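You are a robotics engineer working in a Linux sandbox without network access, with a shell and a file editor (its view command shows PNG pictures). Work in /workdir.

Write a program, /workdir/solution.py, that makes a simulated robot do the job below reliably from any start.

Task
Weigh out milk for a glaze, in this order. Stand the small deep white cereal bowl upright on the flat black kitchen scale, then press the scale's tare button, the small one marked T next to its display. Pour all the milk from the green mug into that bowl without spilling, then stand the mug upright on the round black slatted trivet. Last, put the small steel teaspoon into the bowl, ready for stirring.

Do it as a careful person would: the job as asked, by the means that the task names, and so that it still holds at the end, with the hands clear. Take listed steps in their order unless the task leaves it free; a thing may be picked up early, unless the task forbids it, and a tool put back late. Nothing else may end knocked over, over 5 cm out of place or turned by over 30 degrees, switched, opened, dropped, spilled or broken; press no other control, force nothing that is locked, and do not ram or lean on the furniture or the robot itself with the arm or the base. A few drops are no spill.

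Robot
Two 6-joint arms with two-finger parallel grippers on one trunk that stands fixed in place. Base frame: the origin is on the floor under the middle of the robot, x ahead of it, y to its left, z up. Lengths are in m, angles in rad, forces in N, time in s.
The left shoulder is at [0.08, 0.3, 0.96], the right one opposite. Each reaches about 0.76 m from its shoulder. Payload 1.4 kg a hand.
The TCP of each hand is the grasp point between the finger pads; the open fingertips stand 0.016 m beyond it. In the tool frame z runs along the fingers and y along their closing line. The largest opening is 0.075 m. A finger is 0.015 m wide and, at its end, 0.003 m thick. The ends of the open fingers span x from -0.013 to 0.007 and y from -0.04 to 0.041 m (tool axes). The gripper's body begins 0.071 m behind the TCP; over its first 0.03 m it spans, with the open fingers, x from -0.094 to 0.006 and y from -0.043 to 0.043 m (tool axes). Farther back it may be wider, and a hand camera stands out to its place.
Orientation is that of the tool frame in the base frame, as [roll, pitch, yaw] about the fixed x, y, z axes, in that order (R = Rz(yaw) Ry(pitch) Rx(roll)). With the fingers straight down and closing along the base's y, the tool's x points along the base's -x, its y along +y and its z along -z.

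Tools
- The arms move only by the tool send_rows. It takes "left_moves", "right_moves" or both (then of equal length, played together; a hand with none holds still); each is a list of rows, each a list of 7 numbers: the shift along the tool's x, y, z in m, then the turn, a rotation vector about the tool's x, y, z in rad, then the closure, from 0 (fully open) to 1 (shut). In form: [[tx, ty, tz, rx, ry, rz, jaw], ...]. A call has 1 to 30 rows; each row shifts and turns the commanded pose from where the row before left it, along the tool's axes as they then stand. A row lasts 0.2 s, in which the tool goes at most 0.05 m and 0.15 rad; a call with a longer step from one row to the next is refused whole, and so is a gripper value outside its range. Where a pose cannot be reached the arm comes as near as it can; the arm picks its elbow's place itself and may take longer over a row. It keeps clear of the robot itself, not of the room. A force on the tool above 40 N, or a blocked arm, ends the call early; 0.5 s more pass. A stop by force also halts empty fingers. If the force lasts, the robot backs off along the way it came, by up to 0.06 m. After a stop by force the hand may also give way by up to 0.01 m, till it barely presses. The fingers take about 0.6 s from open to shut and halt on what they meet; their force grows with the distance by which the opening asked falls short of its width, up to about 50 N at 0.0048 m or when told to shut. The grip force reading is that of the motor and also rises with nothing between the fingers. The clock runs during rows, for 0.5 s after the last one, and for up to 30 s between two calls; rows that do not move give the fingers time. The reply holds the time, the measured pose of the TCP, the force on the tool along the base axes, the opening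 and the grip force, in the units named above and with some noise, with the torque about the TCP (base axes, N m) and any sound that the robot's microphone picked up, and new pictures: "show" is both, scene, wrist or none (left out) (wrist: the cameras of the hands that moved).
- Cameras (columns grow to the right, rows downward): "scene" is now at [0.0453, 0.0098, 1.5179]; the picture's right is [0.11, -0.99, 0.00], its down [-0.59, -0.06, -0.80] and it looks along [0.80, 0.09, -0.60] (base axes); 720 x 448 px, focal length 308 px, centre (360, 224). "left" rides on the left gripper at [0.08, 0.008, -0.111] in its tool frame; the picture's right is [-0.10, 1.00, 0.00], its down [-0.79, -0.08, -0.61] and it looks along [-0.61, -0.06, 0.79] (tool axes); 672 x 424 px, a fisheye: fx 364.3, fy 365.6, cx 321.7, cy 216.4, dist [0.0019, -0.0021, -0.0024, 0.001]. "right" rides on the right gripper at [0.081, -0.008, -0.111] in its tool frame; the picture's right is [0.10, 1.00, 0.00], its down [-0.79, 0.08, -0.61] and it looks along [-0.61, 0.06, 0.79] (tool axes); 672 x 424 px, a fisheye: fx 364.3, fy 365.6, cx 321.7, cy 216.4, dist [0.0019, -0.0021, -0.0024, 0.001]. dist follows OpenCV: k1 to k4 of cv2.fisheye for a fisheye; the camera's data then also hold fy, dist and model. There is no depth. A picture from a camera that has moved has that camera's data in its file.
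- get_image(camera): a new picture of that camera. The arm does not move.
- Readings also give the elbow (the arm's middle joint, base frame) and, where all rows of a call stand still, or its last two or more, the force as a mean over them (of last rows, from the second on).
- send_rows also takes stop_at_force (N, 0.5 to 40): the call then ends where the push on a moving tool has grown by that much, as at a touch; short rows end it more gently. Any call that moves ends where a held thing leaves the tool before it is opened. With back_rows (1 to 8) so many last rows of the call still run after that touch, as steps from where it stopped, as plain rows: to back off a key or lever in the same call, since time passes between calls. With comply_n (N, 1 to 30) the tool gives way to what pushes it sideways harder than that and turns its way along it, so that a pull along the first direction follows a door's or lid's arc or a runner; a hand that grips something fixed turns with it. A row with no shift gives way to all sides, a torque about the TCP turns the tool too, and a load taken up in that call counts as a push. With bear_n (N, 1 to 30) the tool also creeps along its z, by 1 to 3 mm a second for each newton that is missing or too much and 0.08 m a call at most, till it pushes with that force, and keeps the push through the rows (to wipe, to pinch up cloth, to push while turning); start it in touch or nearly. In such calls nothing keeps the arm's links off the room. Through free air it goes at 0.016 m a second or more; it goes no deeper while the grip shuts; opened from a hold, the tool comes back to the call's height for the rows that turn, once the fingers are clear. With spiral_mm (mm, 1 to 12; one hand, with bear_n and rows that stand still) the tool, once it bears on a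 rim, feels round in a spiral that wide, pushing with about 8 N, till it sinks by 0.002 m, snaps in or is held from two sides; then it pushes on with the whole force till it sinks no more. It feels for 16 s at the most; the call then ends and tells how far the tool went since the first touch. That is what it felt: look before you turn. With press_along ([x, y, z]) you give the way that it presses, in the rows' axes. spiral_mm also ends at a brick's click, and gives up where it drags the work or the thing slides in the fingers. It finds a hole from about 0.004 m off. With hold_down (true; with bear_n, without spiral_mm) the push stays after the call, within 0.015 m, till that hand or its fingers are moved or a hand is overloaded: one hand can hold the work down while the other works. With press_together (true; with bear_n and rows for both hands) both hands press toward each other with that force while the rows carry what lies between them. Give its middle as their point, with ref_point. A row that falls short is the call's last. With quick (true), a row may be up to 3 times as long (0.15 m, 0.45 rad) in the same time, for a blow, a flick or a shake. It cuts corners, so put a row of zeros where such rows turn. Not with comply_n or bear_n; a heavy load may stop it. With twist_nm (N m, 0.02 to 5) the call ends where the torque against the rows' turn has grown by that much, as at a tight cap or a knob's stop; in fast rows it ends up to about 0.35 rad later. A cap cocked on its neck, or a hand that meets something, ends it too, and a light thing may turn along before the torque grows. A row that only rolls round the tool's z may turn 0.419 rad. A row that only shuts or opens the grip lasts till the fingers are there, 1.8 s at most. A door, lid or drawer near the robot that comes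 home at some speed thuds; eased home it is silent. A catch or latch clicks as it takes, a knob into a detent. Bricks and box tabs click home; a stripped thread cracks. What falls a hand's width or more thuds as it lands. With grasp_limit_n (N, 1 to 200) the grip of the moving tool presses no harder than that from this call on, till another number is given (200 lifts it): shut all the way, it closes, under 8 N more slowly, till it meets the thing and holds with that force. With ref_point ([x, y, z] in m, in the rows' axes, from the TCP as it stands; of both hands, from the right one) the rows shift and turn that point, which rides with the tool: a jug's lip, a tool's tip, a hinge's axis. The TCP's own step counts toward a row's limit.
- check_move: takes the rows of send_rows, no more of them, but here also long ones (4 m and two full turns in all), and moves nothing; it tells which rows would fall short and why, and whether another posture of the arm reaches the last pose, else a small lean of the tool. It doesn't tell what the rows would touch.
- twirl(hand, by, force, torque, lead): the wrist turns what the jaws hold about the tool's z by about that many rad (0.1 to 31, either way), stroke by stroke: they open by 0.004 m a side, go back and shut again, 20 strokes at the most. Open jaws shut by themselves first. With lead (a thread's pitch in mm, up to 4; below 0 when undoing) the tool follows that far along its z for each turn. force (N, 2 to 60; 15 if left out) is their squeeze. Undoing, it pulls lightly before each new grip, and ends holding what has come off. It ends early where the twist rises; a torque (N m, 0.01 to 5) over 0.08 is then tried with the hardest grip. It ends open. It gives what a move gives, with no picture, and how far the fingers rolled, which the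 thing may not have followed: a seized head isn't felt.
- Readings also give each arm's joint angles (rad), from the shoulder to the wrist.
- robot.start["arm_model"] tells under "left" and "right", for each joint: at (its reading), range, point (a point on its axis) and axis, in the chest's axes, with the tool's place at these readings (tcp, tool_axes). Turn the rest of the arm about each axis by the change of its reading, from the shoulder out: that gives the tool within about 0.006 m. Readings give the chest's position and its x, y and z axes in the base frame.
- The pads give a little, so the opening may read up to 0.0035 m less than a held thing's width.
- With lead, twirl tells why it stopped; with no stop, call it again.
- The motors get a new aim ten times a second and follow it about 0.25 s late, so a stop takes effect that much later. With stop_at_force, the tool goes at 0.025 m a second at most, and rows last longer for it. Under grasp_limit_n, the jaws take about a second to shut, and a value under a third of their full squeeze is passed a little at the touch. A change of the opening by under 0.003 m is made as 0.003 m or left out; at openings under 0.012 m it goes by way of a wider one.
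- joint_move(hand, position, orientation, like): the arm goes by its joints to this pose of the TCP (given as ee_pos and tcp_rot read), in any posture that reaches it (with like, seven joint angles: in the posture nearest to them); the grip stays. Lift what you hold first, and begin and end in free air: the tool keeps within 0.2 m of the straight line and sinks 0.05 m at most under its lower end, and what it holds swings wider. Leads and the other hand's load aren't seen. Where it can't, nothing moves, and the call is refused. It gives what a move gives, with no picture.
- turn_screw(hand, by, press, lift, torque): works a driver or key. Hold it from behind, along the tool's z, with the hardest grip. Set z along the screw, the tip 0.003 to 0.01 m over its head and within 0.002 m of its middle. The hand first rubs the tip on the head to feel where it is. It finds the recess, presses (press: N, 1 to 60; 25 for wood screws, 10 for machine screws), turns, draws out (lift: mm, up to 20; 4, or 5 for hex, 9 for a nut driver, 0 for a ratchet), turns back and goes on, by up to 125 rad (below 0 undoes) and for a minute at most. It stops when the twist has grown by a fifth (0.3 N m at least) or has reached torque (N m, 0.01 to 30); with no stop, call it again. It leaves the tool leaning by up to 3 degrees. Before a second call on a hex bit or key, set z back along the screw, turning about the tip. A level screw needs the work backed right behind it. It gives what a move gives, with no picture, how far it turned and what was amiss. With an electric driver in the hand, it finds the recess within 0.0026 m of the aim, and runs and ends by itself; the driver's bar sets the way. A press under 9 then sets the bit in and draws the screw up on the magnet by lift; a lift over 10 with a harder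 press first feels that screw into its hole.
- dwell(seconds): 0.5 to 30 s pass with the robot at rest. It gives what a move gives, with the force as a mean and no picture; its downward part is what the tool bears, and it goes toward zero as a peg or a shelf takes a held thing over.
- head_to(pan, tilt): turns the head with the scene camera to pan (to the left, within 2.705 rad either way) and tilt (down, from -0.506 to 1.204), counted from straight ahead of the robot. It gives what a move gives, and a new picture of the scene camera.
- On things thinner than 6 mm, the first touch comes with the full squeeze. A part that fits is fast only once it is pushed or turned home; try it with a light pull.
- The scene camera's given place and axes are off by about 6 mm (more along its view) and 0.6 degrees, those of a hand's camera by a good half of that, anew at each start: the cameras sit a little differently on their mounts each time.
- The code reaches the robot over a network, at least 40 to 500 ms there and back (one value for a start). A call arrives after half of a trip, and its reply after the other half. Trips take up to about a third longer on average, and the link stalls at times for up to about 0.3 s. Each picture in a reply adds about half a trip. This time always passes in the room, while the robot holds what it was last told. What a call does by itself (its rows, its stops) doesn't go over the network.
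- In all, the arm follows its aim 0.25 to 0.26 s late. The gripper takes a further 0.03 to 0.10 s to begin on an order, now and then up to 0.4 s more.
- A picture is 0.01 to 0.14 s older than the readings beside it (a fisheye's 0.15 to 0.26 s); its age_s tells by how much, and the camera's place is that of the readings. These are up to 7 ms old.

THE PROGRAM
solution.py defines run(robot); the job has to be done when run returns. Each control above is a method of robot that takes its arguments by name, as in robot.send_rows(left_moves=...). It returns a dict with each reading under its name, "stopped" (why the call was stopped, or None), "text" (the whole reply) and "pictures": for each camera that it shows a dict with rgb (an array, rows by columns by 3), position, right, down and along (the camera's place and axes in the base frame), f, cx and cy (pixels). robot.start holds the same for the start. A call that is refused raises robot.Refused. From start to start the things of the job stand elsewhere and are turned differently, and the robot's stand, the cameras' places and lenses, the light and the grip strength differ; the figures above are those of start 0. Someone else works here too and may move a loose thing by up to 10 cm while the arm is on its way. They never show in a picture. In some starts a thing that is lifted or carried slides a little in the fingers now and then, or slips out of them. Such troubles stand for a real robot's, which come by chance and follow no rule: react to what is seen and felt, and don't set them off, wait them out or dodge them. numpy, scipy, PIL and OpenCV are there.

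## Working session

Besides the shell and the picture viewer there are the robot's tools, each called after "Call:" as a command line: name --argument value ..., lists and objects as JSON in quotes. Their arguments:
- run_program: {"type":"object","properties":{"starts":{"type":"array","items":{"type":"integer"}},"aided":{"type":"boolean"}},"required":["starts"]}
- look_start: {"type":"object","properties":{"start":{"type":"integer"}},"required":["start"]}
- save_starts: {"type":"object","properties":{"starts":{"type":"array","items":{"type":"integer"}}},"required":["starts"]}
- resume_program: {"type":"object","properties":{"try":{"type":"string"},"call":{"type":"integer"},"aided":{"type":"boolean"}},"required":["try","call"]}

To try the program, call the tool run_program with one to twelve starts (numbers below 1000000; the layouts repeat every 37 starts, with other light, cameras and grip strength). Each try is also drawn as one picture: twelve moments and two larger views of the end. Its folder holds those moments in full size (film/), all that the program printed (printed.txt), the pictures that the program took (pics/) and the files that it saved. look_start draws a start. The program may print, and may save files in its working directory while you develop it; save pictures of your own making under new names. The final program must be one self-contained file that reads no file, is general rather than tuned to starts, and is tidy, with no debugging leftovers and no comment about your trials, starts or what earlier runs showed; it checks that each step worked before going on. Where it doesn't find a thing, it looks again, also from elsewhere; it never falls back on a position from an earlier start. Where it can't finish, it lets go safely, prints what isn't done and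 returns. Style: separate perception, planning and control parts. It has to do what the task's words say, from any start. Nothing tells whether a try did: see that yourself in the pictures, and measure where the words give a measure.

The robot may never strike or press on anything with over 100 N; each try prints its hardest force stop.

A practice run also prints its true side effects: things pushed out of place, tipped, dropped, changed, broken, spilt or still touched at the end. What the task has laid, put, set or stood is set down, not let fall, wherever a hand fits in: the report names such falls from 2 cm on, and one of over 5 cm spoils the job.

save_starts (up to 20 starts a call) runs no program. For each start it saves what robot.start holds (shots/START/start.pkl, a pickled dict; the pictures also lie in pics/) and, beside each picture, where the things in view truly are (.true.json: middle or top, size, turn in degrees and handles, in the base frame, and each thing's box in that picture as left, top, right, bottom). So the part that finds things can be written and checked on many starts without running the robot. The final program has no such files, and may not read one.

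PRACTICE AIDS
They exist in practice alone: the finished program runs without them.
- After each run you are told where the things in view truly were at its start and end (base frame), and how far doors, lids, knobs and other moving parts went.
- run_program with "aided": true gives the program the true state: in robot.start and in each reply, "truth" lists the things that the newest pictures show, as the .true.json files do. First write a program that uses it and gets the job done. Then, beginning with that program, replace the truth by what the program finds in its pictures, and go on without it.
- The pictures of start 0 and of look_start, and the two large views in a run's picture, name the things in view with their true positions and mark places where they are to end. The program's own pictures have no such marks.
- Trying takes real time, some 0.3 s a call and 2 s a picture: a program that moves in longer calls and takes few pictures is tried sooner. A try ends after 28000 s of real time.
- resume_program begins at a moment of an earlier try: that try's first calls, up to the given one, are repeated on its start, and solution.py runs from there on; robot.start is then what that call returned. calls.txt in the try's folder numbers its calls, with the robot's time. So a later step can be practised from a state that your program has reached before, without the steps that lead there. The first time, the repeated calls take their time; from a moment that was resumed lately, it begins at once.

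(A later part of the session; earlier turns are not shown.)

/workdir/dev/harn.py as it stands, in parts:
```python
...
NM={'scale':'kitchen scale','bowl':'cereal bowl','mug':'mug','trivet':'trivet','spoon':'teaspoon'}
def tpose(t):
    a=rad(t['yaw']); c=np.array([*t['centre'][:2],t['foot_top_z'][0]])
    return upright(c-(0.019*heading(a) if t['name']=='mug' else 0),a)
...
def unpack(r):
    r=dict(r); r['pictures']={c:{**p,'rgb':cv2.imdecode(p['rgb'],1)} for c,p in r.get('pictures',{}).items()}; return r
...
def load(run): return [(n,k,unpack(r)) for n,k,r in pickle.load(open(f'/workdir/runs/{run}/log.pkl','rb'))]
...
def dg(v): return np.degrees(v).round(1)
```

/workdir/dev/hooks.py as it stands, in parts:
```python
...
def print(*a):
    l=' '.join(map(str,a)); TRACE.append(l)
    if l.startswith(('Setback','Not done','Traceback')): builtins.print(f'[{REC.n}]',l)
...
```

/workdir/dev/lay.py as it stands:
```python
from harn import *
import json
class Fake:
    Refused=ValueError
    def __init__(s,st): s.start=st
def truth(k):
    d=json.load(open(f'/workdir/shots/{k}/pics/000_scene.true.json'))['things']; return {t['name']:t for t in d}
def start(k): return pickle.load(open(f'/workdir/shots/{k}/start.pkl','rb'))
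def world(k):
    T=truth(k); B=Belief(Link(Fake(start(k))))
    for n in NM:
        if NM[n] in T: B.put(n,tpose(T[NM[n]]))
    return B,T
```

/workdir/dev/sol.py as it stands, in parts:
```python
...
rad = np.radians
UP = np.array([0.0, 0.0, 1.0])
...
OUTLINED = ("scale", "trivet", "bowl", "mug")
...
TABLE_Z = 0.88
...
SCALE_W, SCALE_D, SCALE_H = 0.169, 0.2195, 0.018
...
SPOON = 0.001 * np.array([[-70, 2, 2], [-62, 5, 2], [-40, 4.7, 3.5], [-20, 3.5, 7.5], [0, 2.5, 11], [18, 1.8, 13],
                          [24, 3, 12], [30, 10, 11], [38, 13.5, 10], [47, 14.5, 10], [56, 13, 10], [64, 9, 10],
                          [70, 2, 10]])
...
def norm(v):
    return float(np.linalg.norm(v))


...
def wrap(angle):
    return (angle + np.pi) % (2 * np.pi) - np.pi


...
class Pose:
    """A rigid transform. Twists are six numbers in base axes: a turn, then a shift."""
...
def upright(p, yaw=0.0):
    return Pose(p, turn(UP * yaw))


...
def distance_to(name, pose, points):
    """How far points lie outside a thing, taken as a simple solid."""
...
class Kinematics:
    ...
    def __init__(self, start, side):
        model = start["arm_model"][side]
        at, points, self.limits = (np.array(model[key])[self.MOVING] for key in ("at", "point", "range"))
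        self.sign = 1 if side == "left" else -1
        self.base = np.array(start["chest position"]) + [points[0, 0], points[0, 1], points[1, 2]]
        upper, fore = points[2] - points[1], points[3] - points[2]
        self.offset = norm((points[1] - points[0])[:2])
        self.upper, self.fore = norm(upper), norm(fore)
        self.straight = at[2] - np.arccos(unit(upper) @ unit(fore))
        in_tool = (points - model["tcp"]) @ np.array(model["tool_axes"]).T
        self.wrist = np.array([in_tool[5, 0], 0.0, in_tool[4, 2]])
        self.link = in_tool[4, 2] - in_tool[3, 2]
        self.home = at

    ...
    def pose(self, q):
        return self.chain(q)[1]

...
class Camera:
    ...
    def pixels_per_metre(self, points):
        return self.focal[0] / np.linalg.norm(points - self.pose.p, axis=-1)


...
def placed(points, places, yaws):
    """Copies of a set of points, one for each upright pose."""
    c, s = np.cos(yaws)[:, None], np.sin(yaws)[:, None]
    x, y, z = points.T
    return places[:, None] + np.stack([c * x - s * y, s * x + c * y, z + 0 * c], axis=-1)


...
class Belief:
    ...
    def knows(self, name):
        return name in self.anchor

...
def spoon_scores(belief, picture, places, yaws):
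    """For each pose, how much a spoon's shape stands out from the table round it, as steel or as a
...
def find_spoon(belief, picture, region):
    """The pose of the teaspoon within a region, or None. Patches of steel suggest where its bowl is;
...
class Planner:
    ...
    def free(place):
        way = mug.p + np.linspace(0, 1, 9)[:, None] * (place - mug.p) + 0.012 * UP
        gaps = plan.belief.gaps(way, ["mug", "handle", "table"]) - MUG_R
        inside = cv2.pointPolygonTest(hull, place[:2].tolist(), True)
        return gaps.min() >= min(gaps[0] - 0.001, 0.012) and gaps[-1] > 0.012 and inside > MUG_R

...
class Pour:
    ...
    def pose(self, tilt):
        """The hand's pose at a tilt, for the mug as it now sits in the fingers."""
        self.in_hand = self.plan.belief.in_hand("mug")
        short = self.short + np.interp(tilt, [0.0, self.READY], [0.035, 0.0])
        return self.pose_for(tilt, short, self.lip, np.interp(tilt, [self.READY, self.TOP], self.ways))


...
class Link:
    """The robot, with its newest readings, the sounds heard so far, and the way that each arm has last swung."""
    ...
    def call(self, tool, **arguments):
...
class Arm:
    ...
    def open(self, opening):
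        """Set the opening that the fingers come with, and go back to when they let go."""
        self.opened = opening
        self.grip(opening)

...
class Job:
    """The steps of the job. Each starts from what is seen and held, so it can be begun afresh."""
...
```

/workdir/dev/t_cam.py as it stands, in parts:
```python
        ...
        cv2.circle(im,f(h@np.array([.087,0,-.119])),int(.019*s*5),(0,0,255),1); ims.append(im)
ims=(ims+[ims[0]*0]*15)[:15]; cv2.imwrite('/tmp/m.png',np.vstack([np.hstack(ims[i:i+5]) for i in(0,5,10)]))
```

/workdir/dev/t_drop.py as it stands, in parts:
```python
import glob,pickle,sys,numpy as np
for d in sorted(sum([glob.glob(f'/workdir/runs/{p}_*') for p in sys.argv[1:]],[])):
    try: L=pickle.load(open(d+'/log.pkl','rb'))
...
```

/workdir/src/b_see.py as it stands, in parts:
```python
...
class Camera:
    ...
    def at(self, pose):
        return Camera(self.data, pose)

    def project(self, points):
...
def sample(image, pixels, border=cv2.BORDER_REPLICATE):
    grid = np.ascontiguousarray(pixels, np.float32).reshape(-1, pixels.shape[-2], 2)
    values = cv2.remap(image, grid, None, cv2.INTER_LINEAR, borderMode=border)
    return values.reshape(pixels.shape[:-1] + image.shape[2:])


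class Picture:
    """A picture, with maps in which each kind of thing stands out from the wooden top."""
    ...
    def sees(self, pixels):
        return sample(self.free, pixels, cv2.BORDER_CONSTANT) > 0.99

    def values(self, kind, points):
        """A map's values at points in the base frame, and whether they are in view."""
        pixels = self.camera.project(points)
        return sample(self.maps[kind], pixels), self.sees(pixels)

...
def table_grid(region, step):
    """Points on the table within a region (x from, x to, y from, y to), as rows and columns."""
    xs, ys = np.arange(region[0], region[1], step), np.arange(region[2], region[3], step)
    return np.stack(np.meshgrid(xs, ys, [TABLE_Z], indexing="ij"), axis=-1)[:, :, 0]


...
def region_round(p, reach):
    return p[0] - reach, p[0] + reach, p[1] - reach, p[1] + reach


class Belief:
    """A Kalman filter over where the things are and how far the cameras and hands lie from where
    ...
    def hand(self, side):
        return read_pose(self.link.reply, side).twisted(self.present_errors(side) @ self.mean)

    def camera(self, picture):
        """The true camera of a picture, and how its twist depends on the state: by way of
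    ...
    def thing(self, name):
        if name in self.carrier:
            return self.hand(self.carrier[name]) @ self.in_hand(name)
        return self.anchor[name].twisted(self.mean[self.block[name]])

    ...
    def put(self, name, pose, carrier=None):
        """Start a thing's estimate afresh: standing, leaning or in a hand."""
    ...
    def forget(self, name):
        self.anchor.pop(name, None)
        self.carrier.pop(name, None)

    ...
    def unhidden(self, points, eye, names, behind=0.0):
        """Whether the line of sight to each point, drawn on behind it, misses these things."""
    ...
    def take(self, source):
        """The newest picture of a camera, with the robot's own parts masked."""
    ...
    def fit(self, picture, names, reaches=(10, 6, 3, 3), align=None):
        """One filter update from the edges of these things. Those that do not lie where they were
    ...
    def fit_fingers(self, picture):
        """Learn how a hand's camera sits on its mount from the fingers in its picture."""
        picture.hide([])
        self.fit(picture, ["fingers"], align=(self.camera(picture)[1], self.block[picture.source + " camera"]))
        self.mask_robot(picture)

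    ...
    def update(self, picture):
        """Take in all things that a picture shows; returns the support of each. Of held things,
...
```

```bash
cd /workdir/dev; cat harn.py; cat t_spv.py; cat t_sp4.py; cat > t_205.py <<'P'
from lay import *
B,T=world(20)
d=json.load(open('/workdir/runs/052_start205/pics/166_left.json')); d['rgb']=cv2.imread('/workdir/runs/052_start205/pics/166_left.png')[...,::-1]
pic=Picture(d,'left')
B.put('bowl',upright([.663,.136,.898])); B.put('mug',upright([.567,-.22,.898]))
p=find_spoon(B,pic,region_round([.503,.239],.075)); print(p and (p.p,dg(p.yaw),spoon_scores(B,pic,p.p[None],np.array([p.yaw]))))
g=table_grid(region_round([.503,.239],.04),.002).reshape(-1,3)
for y0 in(-98,82):
    best=max((s.max(),y,g[s.argmax()].tolist()) for y in range(y0-10,y0+11) for s in [spoon_scores(B,pic,g,np.full(len(g),rad(y)))]); print(best)
ims=[np.clip((pic.maps[k]-np.median(pic.maps[k]))*200+128,0,255).astype(np.uint8) for k in('steel','dark')]
cv2.imwrite('/tmp/m.png',np.hstack(ims))
P
python t_205.py
```

```text
import pickle,cv2,numpy as np,inspect
from sol import *
NM={'scale':'kitchen scale','bowl':'cereal bowl','mug':'mug','trivet':'trivet','spoon':'teaspoon'}
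def tpose(t):
    a=rad(t['yaw']); c=np.array([*t['centre'][:2],t['foot_top_z'][0]])
    return upright(c-(0.019*heading(a) if t['name']=='mug' else 0),a)
def pack(r):
    r=dict(r); r['pictures']={c:{**p,'rgb':cv2.imencode('.png',p['rgb'])[1]} for c,p in r.get('pictures',{}).items()}; return r
def unpack(r):
    r=dict(r); r['pictures']={c:{**p,'rgb':cv2.imdecode(p['rgb'],1)} for c,p in r.get('pictures',{}).items()}; return r
class Rec:
    def __init__(s,robot): s._r=robot; s.start=robot.start; s.Refused=robot.Refused; s.log=[('start',{},pack(robot.start))]; s.truth={t['name']:t for t in robot.start.get('truth',[])}
    def __getattr__(s,n):
        def f(**k):
            r=getattr(s._r,n)(**k); s.log.append((n,k,pack(r))); s.truth.update({t['name']:t for t in r.get('truth') or []})
            for l in r['text'].split('\n'):
                if not l.startswith(('t:','left_','right_','chest','head','left joints','right joints')) and n!='get_image': print(f'    #{len(s.log)-1}>',l[:200])
            return r
        return f
    def save(s): pickle.dump(s.log,open('log.pkl','wb'))
def load(run): return [(n,k,unpack(r)) for n,k,r in pickle.load(open(f'/workdir/runs/{run}/log.pkl','rb'))]
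def overlay(B,pic,names):
    im=cv2.resize(pic.reply['pictures'][pic.source]['rgb'][...,::-1],None,fx=1,fy=1).copy(); im[pic.free<.5]//=2
    for n in names:
        if n=='fingers' or B.knows(n):
            for o,P in B.curves(pic,n):
                for u in o.seen(pic.camera,P)[0]: cv2.circle(im,tuple(np.round(np.clip(u,-1e4,1e4)).astype(int).tolist()),1,(0,0,255),-1)
    return im
def mm(v): return (np.asarray(v)*1000).round(1)
def dg(v): return np.degrees(v).round(1)
from lay import *
import sys
for k in range(37):
    B,T=world(k); L=Planner('left',B)
    spot=bowl_spot(B); B.put('bowl',upright(spot)); B.put('mug',B.thing('trivet').shifted(.018*UP))
    g=plan_spoon_grasp(L); o=[k,mm(B.thing('spoon').p[:2]),dg(B.thing('spoon').yaw)]
    for a,h in ((.04,.045),(.02,.06),(.04,.07),(.06,.06)):
        P=L.pulled_in(B.thing('spoon')@g.shifted([a,0,h])); o+=[mm(L.clearance(P,hand_spheres(FULL_OPENING)))]
    print(*o,'grasp',mm(L.clearance(B.thing('spoon')@g,hand_spheres(SPOON_OPENING),['spoon','table'])))
from harn import *
import sys,glob,re,os
for d in sorted(glob.glob('/workdir/runs/*')):
    if len(sys.argv)>1 and not any(os.path.basename(d).startswith(a) for a in sys.argv[1:]): continue
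    f=d+'/trace.txt' if os.path.exists(d+'/trace.txt') else d+'/printed.txt'
    if not os.path.exists(f) or not os.path.exists(d+'/log.pkl'): continue
    txt=open(f).read(); ns=[int(x) for x in re.findall(r'\[ *(\d+) +\d+\] +lift left spoon',txt)]
    if not ns: continue
    L=pickle.load(open(d+'/log.pkl','rb')); off=int(re.search(r'\[ *(\d+)',txt).group(1))
    for n in ns:
        print(os.path.basename(d),n)
        for i in range(n-2,n+3):
            if i-off>=len(L): break
            nm,k,r=L[i-off]; s={t['name']:t for t in r.get('truth') or []}.get('teaspoon')
            if 'left_ee_pos' not in r: continue
            H=read_pose(r,'left')
            print('  ',i,nm[:4],len(k.get('left_moves',[])),mm(H.p).astype(int),'yz',dg(H.R[2,1]),mm(r['left_opening']),int(r['left_finger_force']),np.round(r['left_wrist_force']).astype(int),s and f"{s['centre']} {s['yaw']} tilt {s['tilt']} foot {s['foot_top_z']}")
None
(np.float32(0.11840577), -97, [0.5190000000000001, 0.255, 0.88])
(np.float32(0.092960075), 91, [0.5150000000000001, 0.20099999999999998, 0.88])
```

View /tmp/m.png

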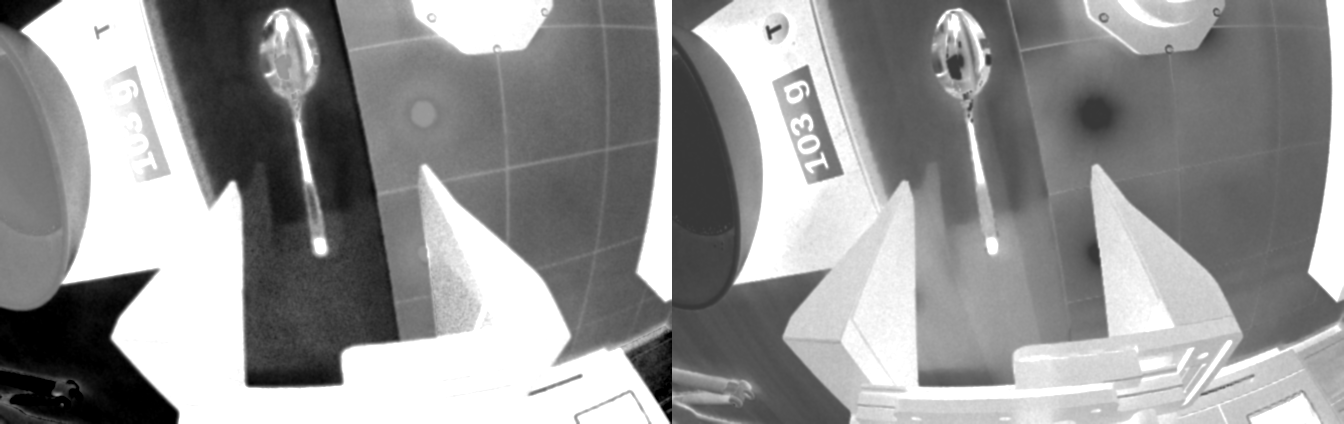

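```bash
cd /workdir/dev; du -sh ../runs | tail -1; df -h /workdir | tail -1; ls ../runs/*/log.pkl | wc -l; ls ../runs | sed 's/_.*//' | uniq -c | tr '\n' ' '; cat > mk_sp.py <<'P'
# dataset of pictures with a resting spoon, with the camera as a replayed belief has it
from harn import *
import sys,glob,os
class Play:
    Refused=ValueError
    def __init__(s,st): s.start=st
    def next(s,r): return r
out=[]
for d in sorted(sum([glob.glob(f'/workdir/runs/{p}_*') for p in sys.argv[2:]],[])):
    try: L=pickle.load(open(d+'/log.pkl','rb'))
    except Exception: continue
    if not L[0][2].get('truth') or 'arm_model' not in L[0][2]: continue
    link=Link(Play(unpack(L[0][2]))); B=Belief(link); T={}; put={}; n0=len(out)
    for i,(nm,k,r) in enumerate(L):
        if nm=='refused': continue
        try: link.call('next',r=unpack(r))
        except Setback: pass
        T.update({t['name']:t for t in r.get('truth') or []})
        if i==0 or not r['pictures']: continue
        for n in OUTLINED:
            t=T.get(NM[n])
            if not t: continue
            P=tpose(t); rest=t['tilt']<3 and min(abs(P.p[2]-.88),abs(P.p[2]-.898))<.003
            if not rest: B.forget(n); put.pop(n,None)
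            elif n not in put or norm(put[n].p-P.p)>.003 or abs(wrap(put[n].yaw-P.yaw))>.05: B.put(n,P); put[n]=P
        for src in r['pictures']:
            pic=B.take(src)
            if src!='scene' and link.reply[src+'_opening']>.07: B.fit_fingers(pic)
            B.update(pic)
            t={t['name']:t for t in r.get('truth') or []}.get('teaspoon')
            if not t or t['foot_top_z'][1]>.93: continue
            if (t['foot_top_z'][0]>.884 and t['foot_top_z'][0]<.895) or t['foot_top_z'][0]>.902: continue
            P=tpose(t); pts=P@(SPOON*[1,0,1]); px=pic.camera.project(pts)
            vis=(pic.sees(px[None])[0]&B.unhidden(pts,pic.camera.pose.p,('bowl','mug'))).mean()
            if vis<.85: continue
            data={**r['pictures'][src]}
            out.append(dict(run=os.path.basename(d),i=i,src=src,data=data,cam=(pic.camera.pose.p,pic.camera.pose.R),free=np.packbits(pic.free>.5),things={n:(B.thing(n).p,B.thing(n).R) for n in B.anchor},true=(P.p,P.R),tilt=t['tilt'],vis=vis,dist=norm(P.p-pic.camera.pose.p),hand=None if src=='scene' else B.hand(src).p))
    print(os.path.basename(d),len(out)-n0,flush=True)
pickle.dump(out,open(sys.argv[1],'wb'))
P
export OMP_NUM_THREADS=1; (python mk_sp.py sp_a.pkl 036 037 038 039 040 041 042 043 045 > /tmp/a.txt 2>&1 &); python mk_sp.py sp_b.pkl 046 047 048 049 050 051 > /tmp/b.txt 2>&1; sleep 45; cat /tmp/a.txt /tmp/b.txt | tr '\n' ' '; ls -la sp_*.pkl
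```

```text
4.2G	../runs
/dev/vda        252G  5.8G   76G   8% /
112
      1 003       1 004       1 005       2 006       1 007       1 008       2 009       1 010       1 011       1 012       1 013       1 014       1 015       1 016       1 017       4 018       1 019       1 020       1 021       1 022       1 023       1 024       1 025       1 026       1 027       6 028       1 029       1 030       1 031       1 032       4 033       1 034       1 035       4 036       1 037       1 038       8 039       8 040       4 041       6 042       6 043       1 044       8 045      10 046       4 047       8 048       1 049       1 050       4 051      10 052 036_start1 34 036_start3 17 036_start32 21 036_start36 13 037_start2 4 038_start2 1 039_start14 3 039_start15 10 039_start2 5 039_start22 3 039_start28 3 039_start30 3 039_start31 6 039_start5 3 040_start14 3 040_start15 3 040_start17 3 040_start22 3 040_start23 3 040_start27 3 040_start31 3 040_start36 3 041_start10 5 041_start18 5 041_start28 3 041_start36 11 042_start10 5 042_start14 3 042_start15 3 042_start22 3 042_start28 3 042_start36 3 043_start41 18 043_start42 15 043_start43 27 043_start45 28 043_start46 19 043_start73 17 045_start47 16 045_start48 23 045_start49 21 045_start50 20 045_start52 21 045_start53 23 045_start54 38 045_start55 20 046_start57 23 046_start58 24 046_start59 25 046_start60 34 046_start61 21 046_start62 29 046_start63 16 046_start64 23 046_start65 19 046_start66 18 047_start47 19 047_start49 24 047_start57 16 047_start62 19 048_start44 29 048_start49 17 048_start62 9 048_start68 18 048_start70 27 048_start71 27 048_start72 18 048_start74 24 049_start44 2 050_start72 6 051_start108 30 051_start56 19 051_start62 17 051_start82 25 -rw-r--r-- 1 agent agent 228334120 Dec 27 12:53 sp_a.pkl
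-rw-r--r-- 1 agent agent 266377759 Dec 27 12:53 sp_b.pkl
```

```bash
cd /workdir/dev; cat > spd.py <<'P'
from lay import *
import sys,time
def items(files=('sp_a.pkl','sp_b.pkl')):
    for f in files:
        D=pickle.load(open('/workdir/dev/'+f,'rb'))
        for e in D: yield e
        del D
B0=world(0)[0]
def setup(e):
    d=dict(e['data']); d['rgb']=cv2.imdecode(d['rgb'],1); pic=Picture(d,e['src']); pic.camera=pic.nominal.at(Pose(*e['cam']))
    pic.free=np.unpackbits(e['free'])[:pic.free.size].reshape(pic.free.shape).astype(np.float32)
    B0.anchor={k:Pose(*v) for k,v in e['things'].items()}; B0.mean[:]=0
    return B0,pic,Pose(*e['true'])
def kind(e):
    if e['src']=='scene': return 'scene'
    T=Pose(*e['true'])
    return 'close' if e['src']=='left' and norm((e['hand']-T.p)[:2])<.075 and e['hand'][2]<1.0 else 'hand'
def region(e,T,rng): return Job.WORKPLACE if e['src']=='scene' else region_round(T.p+np.r_[rng.uniform(-.01,.01,2),0],.075)
P
cat > t_sd0.py <<'P'
from spd import *
from collections import Counter
rng=np.random.default_rng(0); C=Counter(); S={}
for n,e in enumerate(items()):
    k=kind(e)
    if k=='scene' and n%6: continue
    B,pic,T=setup(e); p=find_spoon(B,pic,region(e,T,rng))
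    r='none' if p is None else 'far' if norm((p.p-T.p)[:2])>.04 else 'flip' if abs(wrap(p.yaw-T.yaw))>1.5 else 'ok' if norm((p.p-T.p)[:2])<.015 and abs(wrap(p.yaw-T.yaw))<.12 else 'off'
    C[k,r]+=1
    if r=='ok': S.setdefault(k,[]).append(spoon_scores(B,pic,p.p[None],np.array([p.yaw]))[0])
    elif k=='close': print(e['run'],e['i'],r,e['tilt'])
print(sorted(C.items())); print({k:np.percentile(v,[0,5,50,95]).round(2) for k,v in S.items()})
P
OMP_NUM_THREADS=1 timeout 570 python t_sd0.py
```

```text
036_start1 14 far 0
043_start42 39 flip 0
[(('close', 'far'), 1), (('close', 'flip'), 1), (('close', 'ok'), 74), (('hand', 'far'), 31), (('hand', 'flip'), 3), (('hand', 'none'), 65), (('hand', 'off'), 28), (('hand', 'ok'), 176), (('scene', 'far'), 1), (('scene', 'off'), 2), (('scene', 'ok'), 113)]
{'scene': array([0.22, 0.24, 0.27, 0.29]), 'hand': array([0.15, 0.16, 0.22, 0.29]), 'close': array([0.16, 0.17, 0.21, 0.28])}
```

```bash
cd /workdir/dev; cat > t_sd1.py <<'P'
from spd import *
ims=[]; K=sys.argv[1]
for n,e in enumerate(items()):
    if kind(e)!=K or (K!='close' and n%int(sys.argv[2])): continue
    B,pic,T=setup(e); xs,ys=np.arange(-.1,.1,.001),np.arange(-.04,.04,.001)
    g=np.stack(np.meshgrid(xs,ys,[0.009]),-1)[:,:,0]
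    im=sample(pic.rgb,pic.camera.project(T@g))[...,::-1].clip(0,255).astype(np.uint8).copy()
    cv2.putText(im,f"{e['run'][:3]}_{e['run'][9:]} {e['i']}",(2,9),0,.3,(255,255,255),1); ims.append(im)
ims=ims[:84]; ims+=[ims[0]*0]*(-len(ims)%7)
cv2.imwrite('/tmp/m.png',np.vstack([np.hstack(ims[i:i+7]) for i in range(0,len(ims),7)]))
P
OMP_NUM_THREADS=1 python t_sd1.py close
```

```text
(no output)
```

View /tmp/m.png

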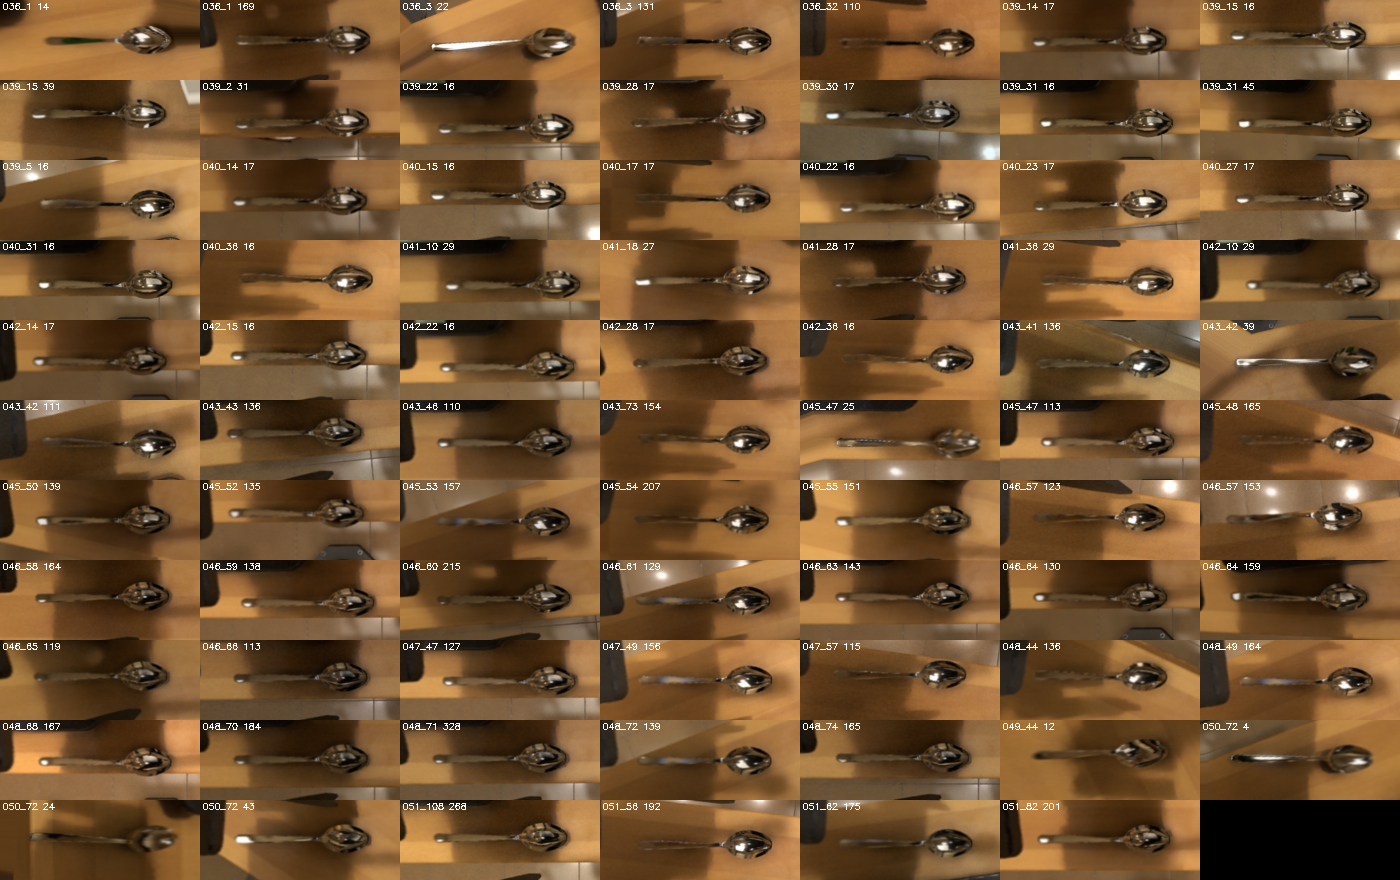

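```bash
cd /workdir/dev; cat > mk_sp2.py <<'P'
# entries from unaided runs (nominal camera, corrected by the things in view)
from spd import *
import glob
masks={}
for e in items(('sp_a.pkl',)):
    if kind(e)=='close' and e['run']=='045_start50': masks['left']=e['free']
out=[]
def add(run,names,things,true):
    for nm in names:
        d=json.load(open(f'/workdir/runs/{run}/pics/{nm}.json')); rgb=cv2.imread(f'/workdir/runs/{run}/pics/{nm}.png')[...,::-1].copy(); d['rgb']=rgb
        src=nm.split('_')[1]; B=world(0)[0]; B.anchor={}
        for n,p in things.items(): B.put(n,p); b=B.block[n]; B.cov[b,b]*=.01
        pic=Picture(d,'scene')
        if src!='scene':
            pic.free=np.unpackbits(masks['left'])[:pic.free.size].reshape(pic.free.shape).astype(np.float32)
            b=B.block['scene']; B.cov[b,b]=np.diag(np.array([.05]*3+[.008]*3)**2)
        s=B.fit(pic,list(things),(14,10,6,3,3),align=(B.camera(pic)[1],B.block['scene']))
        pts=true@(SPOON*[1,0,1]); vis=(pic.sees(pic.camera.project(pts)[None])[0]&B.unhidden(pts,pic.camera.pose.p,('bowl','mug'))).mean()
        print(nm,{k:v and round(v,2) for k,v in s.items()},round(vis,2))
        if vis<.8 or not any((v or 0)>.5 for v in s.values()): continue
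        d['rgb']=cv2.imencode('.png',rgb)[1]
        out.append(dict(run=run,i=int(nm[:3]),src=src,data=d,cam=(pic.camera.pose.p,pic.camera.pose.R),free=np.packbits(pic.free>.5),things={n:(B.thing(n).p,B.thing(n).R) for n in B.anchor},true=(true.p,true.R),tilt=0,vis=vis,hand=true.p+[0,0,.05]))
add('052_start205',['166_left','163_scene'],dict(bowl=upright([.663,.136,.898]),scale=upright([.68,.153,.88],rad(-90))),upright([.503,.239,.88],rad(-98)))
nm=[f.split('/')[-1][:-4] for f in sorted(glob.glob('/workdir/runs/052_start207/pics/*.png'))]; nm=[n for n in nm if 222<int(n[:3])<290]
add('052_start207',nm,dict(bowl=upright([.649,.048,.898]),scale=upright([.636,.05,.88],rad(-90)),trivet=upright([.63,-.282,.88])),upright([.567,.01,.898],rad(119)))
pickle.dump(out,open('sp_c.pkl','wb')); print(len(out))
# a small set for quick trials
S=[];n=0
for e in items():
    k=kind(e); n+=1
    if k=='close' or (k=='scene' and n%9==0): S.append(e)
pickle.dump(S,open('sp_s.pkl','wb')); print(len(S))
P
OMP_NUM_THREADS=1 python mk_sp2.py; cat > t_sd2.py <<'P'
from spd import *
ims=[]
for e in items(('sp_c.pkl',)):
    B,pic,T=setup(e); xs,ys=np.arange(-.1,.1,.0005),np.arange(-.04,.04,.0005)
    g=np.stack(np.meshgrid(xs,ys,[0.009]),-1)[:,:,0]
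    im=sample(pic.rgb,pic.camera.project(T@g))[...,::-1].clip(0,255).astype(np.uint8).copy()
    cv2.putText(im,f"{e['run'][:3]}_{e['run'][9:]} {e['i']}",(2,12),0,.4,(255,255,255),1); ims.append(im)
ims+=[ims[0]*0]*(-len(ims)%3)
cv2.imwrite('/tmp/m.png',np.vstack([np.hstack(ims[i:i+3]) for i in range(0,len(ims),3)]))
P
python t_sd2.py
```

```text
166_left {'bowl': np.float64(1.0), 'scale': np.float64(1.0)} 1.0
163_scene {'bowl': np.float64(0.95), 'scale': np.float64(0.73)} 1.0
223_scene {'bowl': np.float64(0.92), 'scale': np.float64(0.73), 'trivet': np.float64(0.81)} 1.0
226_left {'bowl': np.float64(1.0), 'scale': np.float64(0.77), 'trivet': np.float64(0.66)} 0.62
229_left {'bowl': np.float64(1.0), 'scale': np.float64(0.91), 'trivet': None} 0.62
233_scene {'bowl': np.float64(0.92), 'scale': np.float64(0.73), 'trivet': np.float64(0.83)} 1.0
236_left {'bowl': None, 'scale': np.float64(0.97), 'trivet': None} 0.62
239_left {'bowl': np.float64(1.0), 'scale': np.float64(0.93), 'trivet': None} 0.85
242_left {'bowl': np.float64(1.0), 'scale': np.float64(0.89), 'trivet': None} 0.69
249_scene {'bowl': np.float64(0.92), 'scale': np.float64(0.72), 'trivet': np.float64(0.81)} 1.0
252_left {'bowl': np.float64(1.0), 'scale': np.float64(0.8), 'trivet': np.float64(0.69)} 0.62
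255_left {'bowl': np.float64(1.0), 'scale': np.float64(0.89), 'trivet': None} 0.62
258_scene {'bowl': np.float64(0.92), 'scale': np.float64(0.72), 'trivet': np.float64(0.81)} 1.0
261_left {'bowl': None, 'scale': np.float64(0.98), 'trivet': None} 0.62
264_left {'bowl': None, 'scale': np.float64(0.92), 'trivet': None} 0.77
267_left {'bowl': np.float64(1.0), 'scale': np.float64(0.89), 'trivet': None} 0.92
274_scene {'bowl': np.float64(0.92), 'scale': np.float64(0.72), 'trivet': np.float64(0.8)} 1.0
277_left {'bowl': np.float64(0.98), 'scale': np.float64(0.78), 'trivet': np.float64(0.66)} 0.62
280_left {'bowl': np.float64(1.0), 'scale': np.float64(0.91), 'trivet': None} 0.62
283_scene {'bowl': np.float64(0.92), 'scale': np.float64(0.7), 'trivet': np.float64(0.81)} 1.0
286_left {'bowl': None, 'scale': np.float64(0.95), 'trivet': None} 0.62
289_left {'bowl': None, 'scale': np.float64(0.96), 'trivet': None} 0.77
10
150
```

View /tmp/m.png

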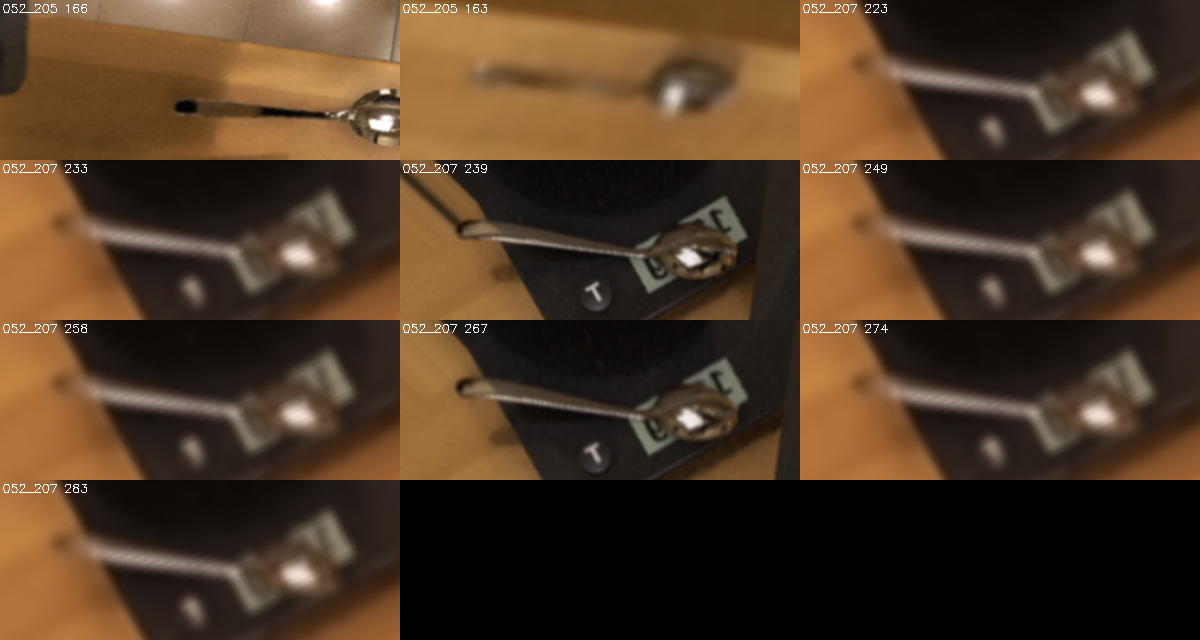

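```bash
cd /workdir/dev; cat > t_205.py <<'P'
from spd import *
e=next(items(('sp_c.pkl',))); B,pic,T=setup(e)
for reach in(.075,.15):
    p=find_spoon(B,pic,region_round(T.p,reach)); print(reach,p and (mm(p.p),dg(p.yaw),spoon_scores(B,pic,p.p[None],np.array([p.yaw])),'scoop from old middle',mm(p@[.047,0,0]-T.p)))
P
python t_205.py
```

```text
0.075 (array([511.5, 190.4, 880. ]), np.float64(89.0), array([0.15295401], dtype=float32), 'scoop from old middle', array([ 9.3, -1.6,  0. ]))
0.15 (array([512.2, 189.7, 880. ]), np.float64(-96.0), array([0.24134268], dtype=float32), 'scoop from old middle', array([  4.3, -96. ,   0. ]))
```

```bash
cd /workdir/dev; cat > t_sd3.py <<'P'
from spd import *
import sol
def hunder(B,p):
    z=np.full(p.shape[:-1],TABLE_Z)
    if B.knows('scale'): z=np.where(distance_to('scale',B.thing('scale'),p*[1,1,0]+(TABLE_Z+.009)*UP)<0,TABLE_Z+SCALE_H,z)
    return z
def parts(B,pic,places,yaws,kinds,cap=.3):
    gap=max(0.003,2.5/pic.camera.pixels_per_metre(places.mean(0)))
    ends=.07+gap+np.array([.002,.008,.016])
    x=np.r_[np.linspace(-.066,.066,23),ends,-ends]
    half,z=np.interp(x,SPOON[:,0],SPOON[:,1],.004,.004),np.interp(x,SPOON[:,0],SPOON[:,2])
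    lines=[np.column_stack([x,y,z]) for y in(-half-gap,-.6*half,0*half,.6*half,half+gap)]
    shape=placed(np.vstack(lines),places,yaws); px=pic.camera.project(shape); ridge=-.1
    for k in kinds:
        a=sample(pic.maps[k],px).reshape(len(places),5,-1)
        ridge=np.clip(a[:,1:4]-a[:,[0,4]].max(1,keepdims=True),ridge,cap)
    ridge=ridge*pic.sees(px).reshape(len(places),5,-1).all(1,keepdims=True)
    h=ridge[:,:,np.abs(x+.022)<.048].mean((1,2)); s=ridge[:,:,np.abs(x-.047)<.021].mean(2); o=np.maximum(ridge[:,:,np.abs(x)>.07].mean(1),0).mean(1)
    return h,s,o
K3=('steel','dark','bright')
def v_old(B,pic,p,y): return sol.spoon_scores(B,pic,p,y)
def v_sum(B,pic,p,y): h,s,o=parts(B,pic,p,y,K3); return .5*(h+s.mean(1))-.7*o
def v_min(B,pic,p,y): h,s,o=parts(B,pic,p,y,K3); return .5*(h+s.min(1))-.7*o
def v_geo(B,pic,p,y): h,s,o=parts(B,pic,p,y,K3); return np.sqrt(np.maximum(h,1e-3)*np.maximum(s.min(1),1e-3))-.7*o
def v_geo2(B,pic,p,y): h,s,o=parts(B,pic,p,y,K3,.2); return 1.5*(np.sqrt(np.maximum(h,1e-3)*np.maximum(s.min(1),1e-3))-.7*o)
def v_geo3(B,pic,p,y): h,s,o=parts(B,pic,p,y,K3); return np.sqrt(np.maximum(h,1e-3)*np.maximum(s.min(1),1e-3))-.35*o
def cands(B,pic,region):
    grid=table_grid(region,.003); grid[...,2]=hunder(B,grid); cs=[]
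    P=[]
    for k in('steel','bright'):
        v,seen=pic.values(k,grid+.01*UP); P.append((cv2.GaussianBlur(v,(0,0),2.5)-cv2.GaussianBlur(v,(0,0),7))*seen)
    patches=np.where(grid[...,2]>TABLE_Z,P[1],P[0])
    peaks=(patches==cv2.dilate(patches,np.ones((7,7))))&(patches>.03)&(grid[...,0]<.79)
    c=grid[peaks][np.argsort(-patches[peaks])]
    return c[B.unhidden(c+.01*UP,pic.camera.pose.p,('trivet','bowl','mug'))]
def search(B,pic,centres,f):
    def best_near(guess,step,yaw_step,yaw_count):
        _,centre,yaw=guess
        steps=np.array(list(product(range(-2,3),range(-2,3),range(-yaw_count,yaw_count+1))))
        yaws,cs=yaw+yaw_step*steps[:,2],centre+step*steps*[1,1,0]
        places=cs-.047*np.column_stack([np.cos(yaws),np.sin(yaws),0*yaws])
        sc=f(B,pic,places,yaws)-(places[:,0]>.73); k=np.argmax(sc); return sc[k],cs[k],yaws[k]
    G=[best_near((0,c,0.),.004,rad(4),45) for c in centres[:40]]
    G=[best_near(best_near(g,.002,rad(1.5),4),.0007,rad(.5),3) for g in sorted(G,key=lambda g:-g[0])[:8]]
    return G,best_near
if __name__=='__main__':
  V={n:globals()['v_'+n] for n in sys.argv[2:]}; R={}
  for n,e in enumerate(items(('sp_c.pkl','sp_s.pkl'))):
    if n%int(sys.argv[1]) and n>4: continue
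    k=kind(e); B,pic,T=setup(e)
    if e['run']=='052_start205' and k!='scene': T=upright([.5122,.1897,.88],rad(-96))
    if T.p[2]>.89: k+='S'
    C=cands(B,pic,Job.WORKPLACE if 'scene' in k else region_round(T.p,.16)); sc=T@[.047,0,0]
    for v,f in V.items():
        G,bn=search(B,pic,C,f); good=lambda g:norm((g[1]-sc)[:2])<.025 and abs(wrap(g[2]-T.yaw))<.3
        fl=bn(bn(bn((0,T@[-.047,0,0],T.yaw+np.pi),.005,rad(2),4),.002,rad(1.5),4),.0007,rad(.5),3)
        t=max([g[0] for g in G if good(g)],default=-1); w=max([g for g in G if not good(g)],key=lambda g:g[0],default=(0,sc))
        R.setdefault((v,k),[]).append((t,fl[0],w[0]))
        if t<max(fl[0],w[0])+.04: print(v,k,e['run'],e['i'],np.round([t,fl[0],w[0]],2),mm(w[1]),mm(sc),len(C))
  for (v,k),a in sorted(R.items()):
    a=np.array(a); print(v,k,len(a),'true',np.percentile(a[:,0],[0,5,50]).round(2),'flip',np.percentile(a[:,1],[50,95,100]).round(2),'wrong',np.percentile(a[:,2],[50,95,100]).round(2))
P
export OMP_NUM_THREADS=1; (timeout 560 python t_sd3.py 2 old sum > /tmp/a.txt 2>&1 &); timeout 560 python t_sd3.py 2 min geo > /tmp/b.txt 2>&1; sleep 10; cat /tmp/a.txt /tmp/b.txt
```

```text
min scene 052_start205 163 [0.25 0.17 0.21] [ 418.7 -495.7  880. ] [496.5 192.5 880. ] 63
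geo scene 052_start205 163 [0.24 0.17 0.21] [ 418.6 -495.6  880. ] [496.5 192.5 880. ] 63
min sceneS 052_start207 223 [0.22 0.11 0.2 ] [ 428.7 -503.3  880. ] [544.2  51.1 898. ] 46
geo sceneS 052_start207 223 [0.22 0.12 0.2 ] [ 428.7 -503.3  880. ] [544.2  51.1 898. ] 46
min sceneS 052_start207 233 [0.22 0.11 0.2 ] [ 427.4 -501.7  880. ] [544.2  51.1 898. ] 47
geo sceneS 052_start207 233 [0.22 0.12 0.2 ] [ 427.4 -501.7  880. ] [544.2  51.1 898. ] 47
min sceneS 052_start207 258 [0.22 0.11 0.2 ] [ 427.3 -500.3  880. ] [544.2  51.1 898. ] 45
geo sceneS 052_start207 258 [0.22 0.12 0.19] [ 430. -503.  880.] [544.2  51.1 898. ] 45
geo sceneS 052_start207 274 [0.22 0.12 0.2 ] [ 431.4 -504.   880. ] [544.2  51.1 898. ] 48
min scene 041_start36 66 [-1.   -0.92  0.18] [420.7 297.4 880. ] [709.9 242.  877. ] 54
geo scene 041_start36 66 [-1.   -0.92  0.14] [422. 306. 880.] [709.9 242.  877. ] 54
min scene 043_start73 142 [0.23 0.15 0.2 ] [627.7 -19.3 898. ] [608.5 138.1 880. ] 46
geo scene 043_start73 142 [0.22 0.16 0.2 ] [627.7 -19.3 898. ] [608.5 138.1 880. ] 46
min scene 045_start53 155 [0.27 0.15 0.23] [682.4  28.6 880. ] [525.5 200.3 880. ] 50
geo scene 045_start53 155 [0.27 0.15 0.24] [685.  29. 880.] [525.5 200.3 880. ] 50
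min scene 048_start72 136 [0.23 0.14 0.2 ] [663.7  72.6 880. ] [528.8 224.1 880. ] 49
geo scene 048_start72 136 [0.23 0.14 0.2 ] [664.4  72.  880. ] [528.8 224.1 880. ] 49
geo close 41 true [0.18 0.19 0.25] flip [0.12 0.17 0.18] wrong [0.12 0.16 0.18]
geo closeS 1 true [0.22 0.22 0.22] flip [0.13 0.13 0.13] wrong [0.09 0.09 0.09]
geo scene 36 true [-1.    0.23  0.27] flip [0.16 0.2  0.22] wrong [0.17 0.21 0.24]
geo sceneS 4 true [0.22 0.22 0.22] flip [0.12 0.12 0.12] wrong [0.2 0.2 0.2]
min close 41 true [0.18 0.19 0.25] flip [0.14 0.17 0.19] wrong [0.14 0.17 0.18]
min closeS 1 true [0.22 0.22 0.22] flip [0.13 0.13 0.13] wrong [0.12 0.12 0.12]
min scene 36 true [-1.    0.23  0.27] flip [0.17 0.21 0.22] wrong [0.18 0.21 0.23]
min sceneS 4 true [0.22 0.22 0.22] flip [0.11 0.11 0.11] wrong [0.2 0.2 0.2]
```

```bash
sleep 60; cat /tmp/a.txt
```

```text
sum scene 052_start205 163 [0.25 0.19 0.22] [ 418.6 -495.6  880. ] [496.5 192.5 880. ] 63
old sceneS 052_start207 223 [-1.    0.13  0.2 ] [ 440.7 -517.3  880. ] [544.2  51.1 898. ] 46
sum sceneS 052_start207 223 [0.23 0.14 0.23] [ 436.  -513.3  880. ] [544.2  51.1 898. ] 46
old sceneS 052_start207 233 [-1.    0.13  0.19] [427.7 491.3 880. ] [544.2  51.1 898. ] 47
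sum sceneS 052_start207 233 [0.23 0.13 0.21] [ 427.4 -501.   880. ] [544.2  51.1 898. ] 47
old closeS 052_start207 239 [-1.    0.11  0.07] [448. 113. 880.] [544.2  51.1 898. ] 14
old sceneS 052_start207 258 [-1.    0.13  0.17] [ 433.4 -513.   880. ] [544.2  51.1 898. ] 45
sum sceneS 052_start207 258 [0.23 0.14 0.22] [ 430.7 -506.4  880. ] [544.2  51.1 898. ] 45
old sceneS 052_start207 274 [-1.    0.13  0.17] [ 440.  -514.7  880. ] [544.2  51.1 898. ] 48
sum sceneS 052_start207 274 [0.23 0.14 0.23] [ 433.4 -508.7  880. ] [544.2  51.1 898. ] 48
old close 036_start1 14 [0.14 0.15 0.16] [553.7 298.3 880. ] [552.6 307.4 880. ] 13
old close 040_start17 17 [0.21 0.19 0.18] [549.7 447.  880. ] [552.4 356.  880. ] 10
old scene 041_start36 66 [-1.   -0.87  0.18] [421.3 305.4 880. ] [709.9 242.  877. ] 54
sum scene 041_start36 66 [-1.   -0.88  0.18] [421.3 305.4 880. ] [709.9 242.  877. ] 54
old close 043_start42 39 [0.21 0.17 0.17] [519.7 146.3 880. ] [533.6  61.2 880. ] 13
sum scene 043_start73 142 [0.23 0.18 0.2 ] [628.3 -22.  898. ] [608.5 138.1 880. ] 46
old close 045_start50 139 [0.17 0.13 0.13] [522. 108. 880.] [537.6 193.8 880. ] 11
old scene 045_start53 155 [0.27 0.19 0.25] [684.3  27.6 880. ] [525.5 200.3 880. ] 50
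sum scene 045_start53 155 [0.27 0.2  0.25] [684.4  27.6 880. ] [525.5 200.3 880. ] 50
old scene 045_start54 137 [0.25 0.21 0.22] [664.3 123.4 880. ] [552.4 356.  880. ] 39
sum scene 045_start54 137 [0.25 0.2  0.22] [667.6 123.4 880. ] [552.4 356.  880. ] 39
old scene 045_start54 195 [0.25 0.21 0.21] [663.6 123.4 880. ] [552.4 356.  880. ] 36
sum scene 045_start54 195 [0.25 0.2  0.21] [667.6 122.7 880. ] [552.4 356.  880. ] 36
old close 046_start66 113 [0.17 0.11 0.14] [596. 203. 880.] [552. 227. 880.] 14
old scene 048_start72 136 [0.24 0.17 0.21] [664.4  68.6 880. ] [528.8 224.1 880. ] 49
sum scene 048_start72 136 [0.24 0.17 0.21] [664.4  70.6 880. ] [528.8 224.1 880. ] 49
old scene 051_start82 159 [0.28 0.25 0.25] [508.7 155.7 880. ] [514. 248. 880.] 55
sum scene 051_start82 159 [0.27 0.25 0.25] [508.7 156.4 880. ] [514. 248. 880.] 55
old close 41 true [0.14 0.16 0.22] flip [0.13 0.18 0.19] wrong [0.13 0.18 0.18]
old closeS 1 true [-1. -1. -1.] flip [0.11 0.11 0.11] wrong [0.07 0.07 0.07]
old scene 36 true [-1.    0.24  0.27] flip [0.2  0.23 0.25] wrong [0.2  0.24 0.25]
old sceneS 4 true [-1. -1. -1.] flip [0.13 0.13 0.13] wrong [0.18 0.2  0.2 ]
sum close 41 true [0.19 0.21 0.26] flip [0.17 0.21 0.21] wrong [0.16 0.21 0.21]
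sum closeS 1 true [0.23 0.23 0.23] flip [0.16 0.16 0.16] wrong [0.15 0.15 0.15]
sum scene 36 true [-1.    0.24  0.27] flip [0.2  0.23 0.25] wrong [0.21 0.24 0.25]
sum sceneS 4 true [0.23 0.23 0.23] flip [0.14 0.14 0.14] wrong [0.23 0.23 0.23]
```

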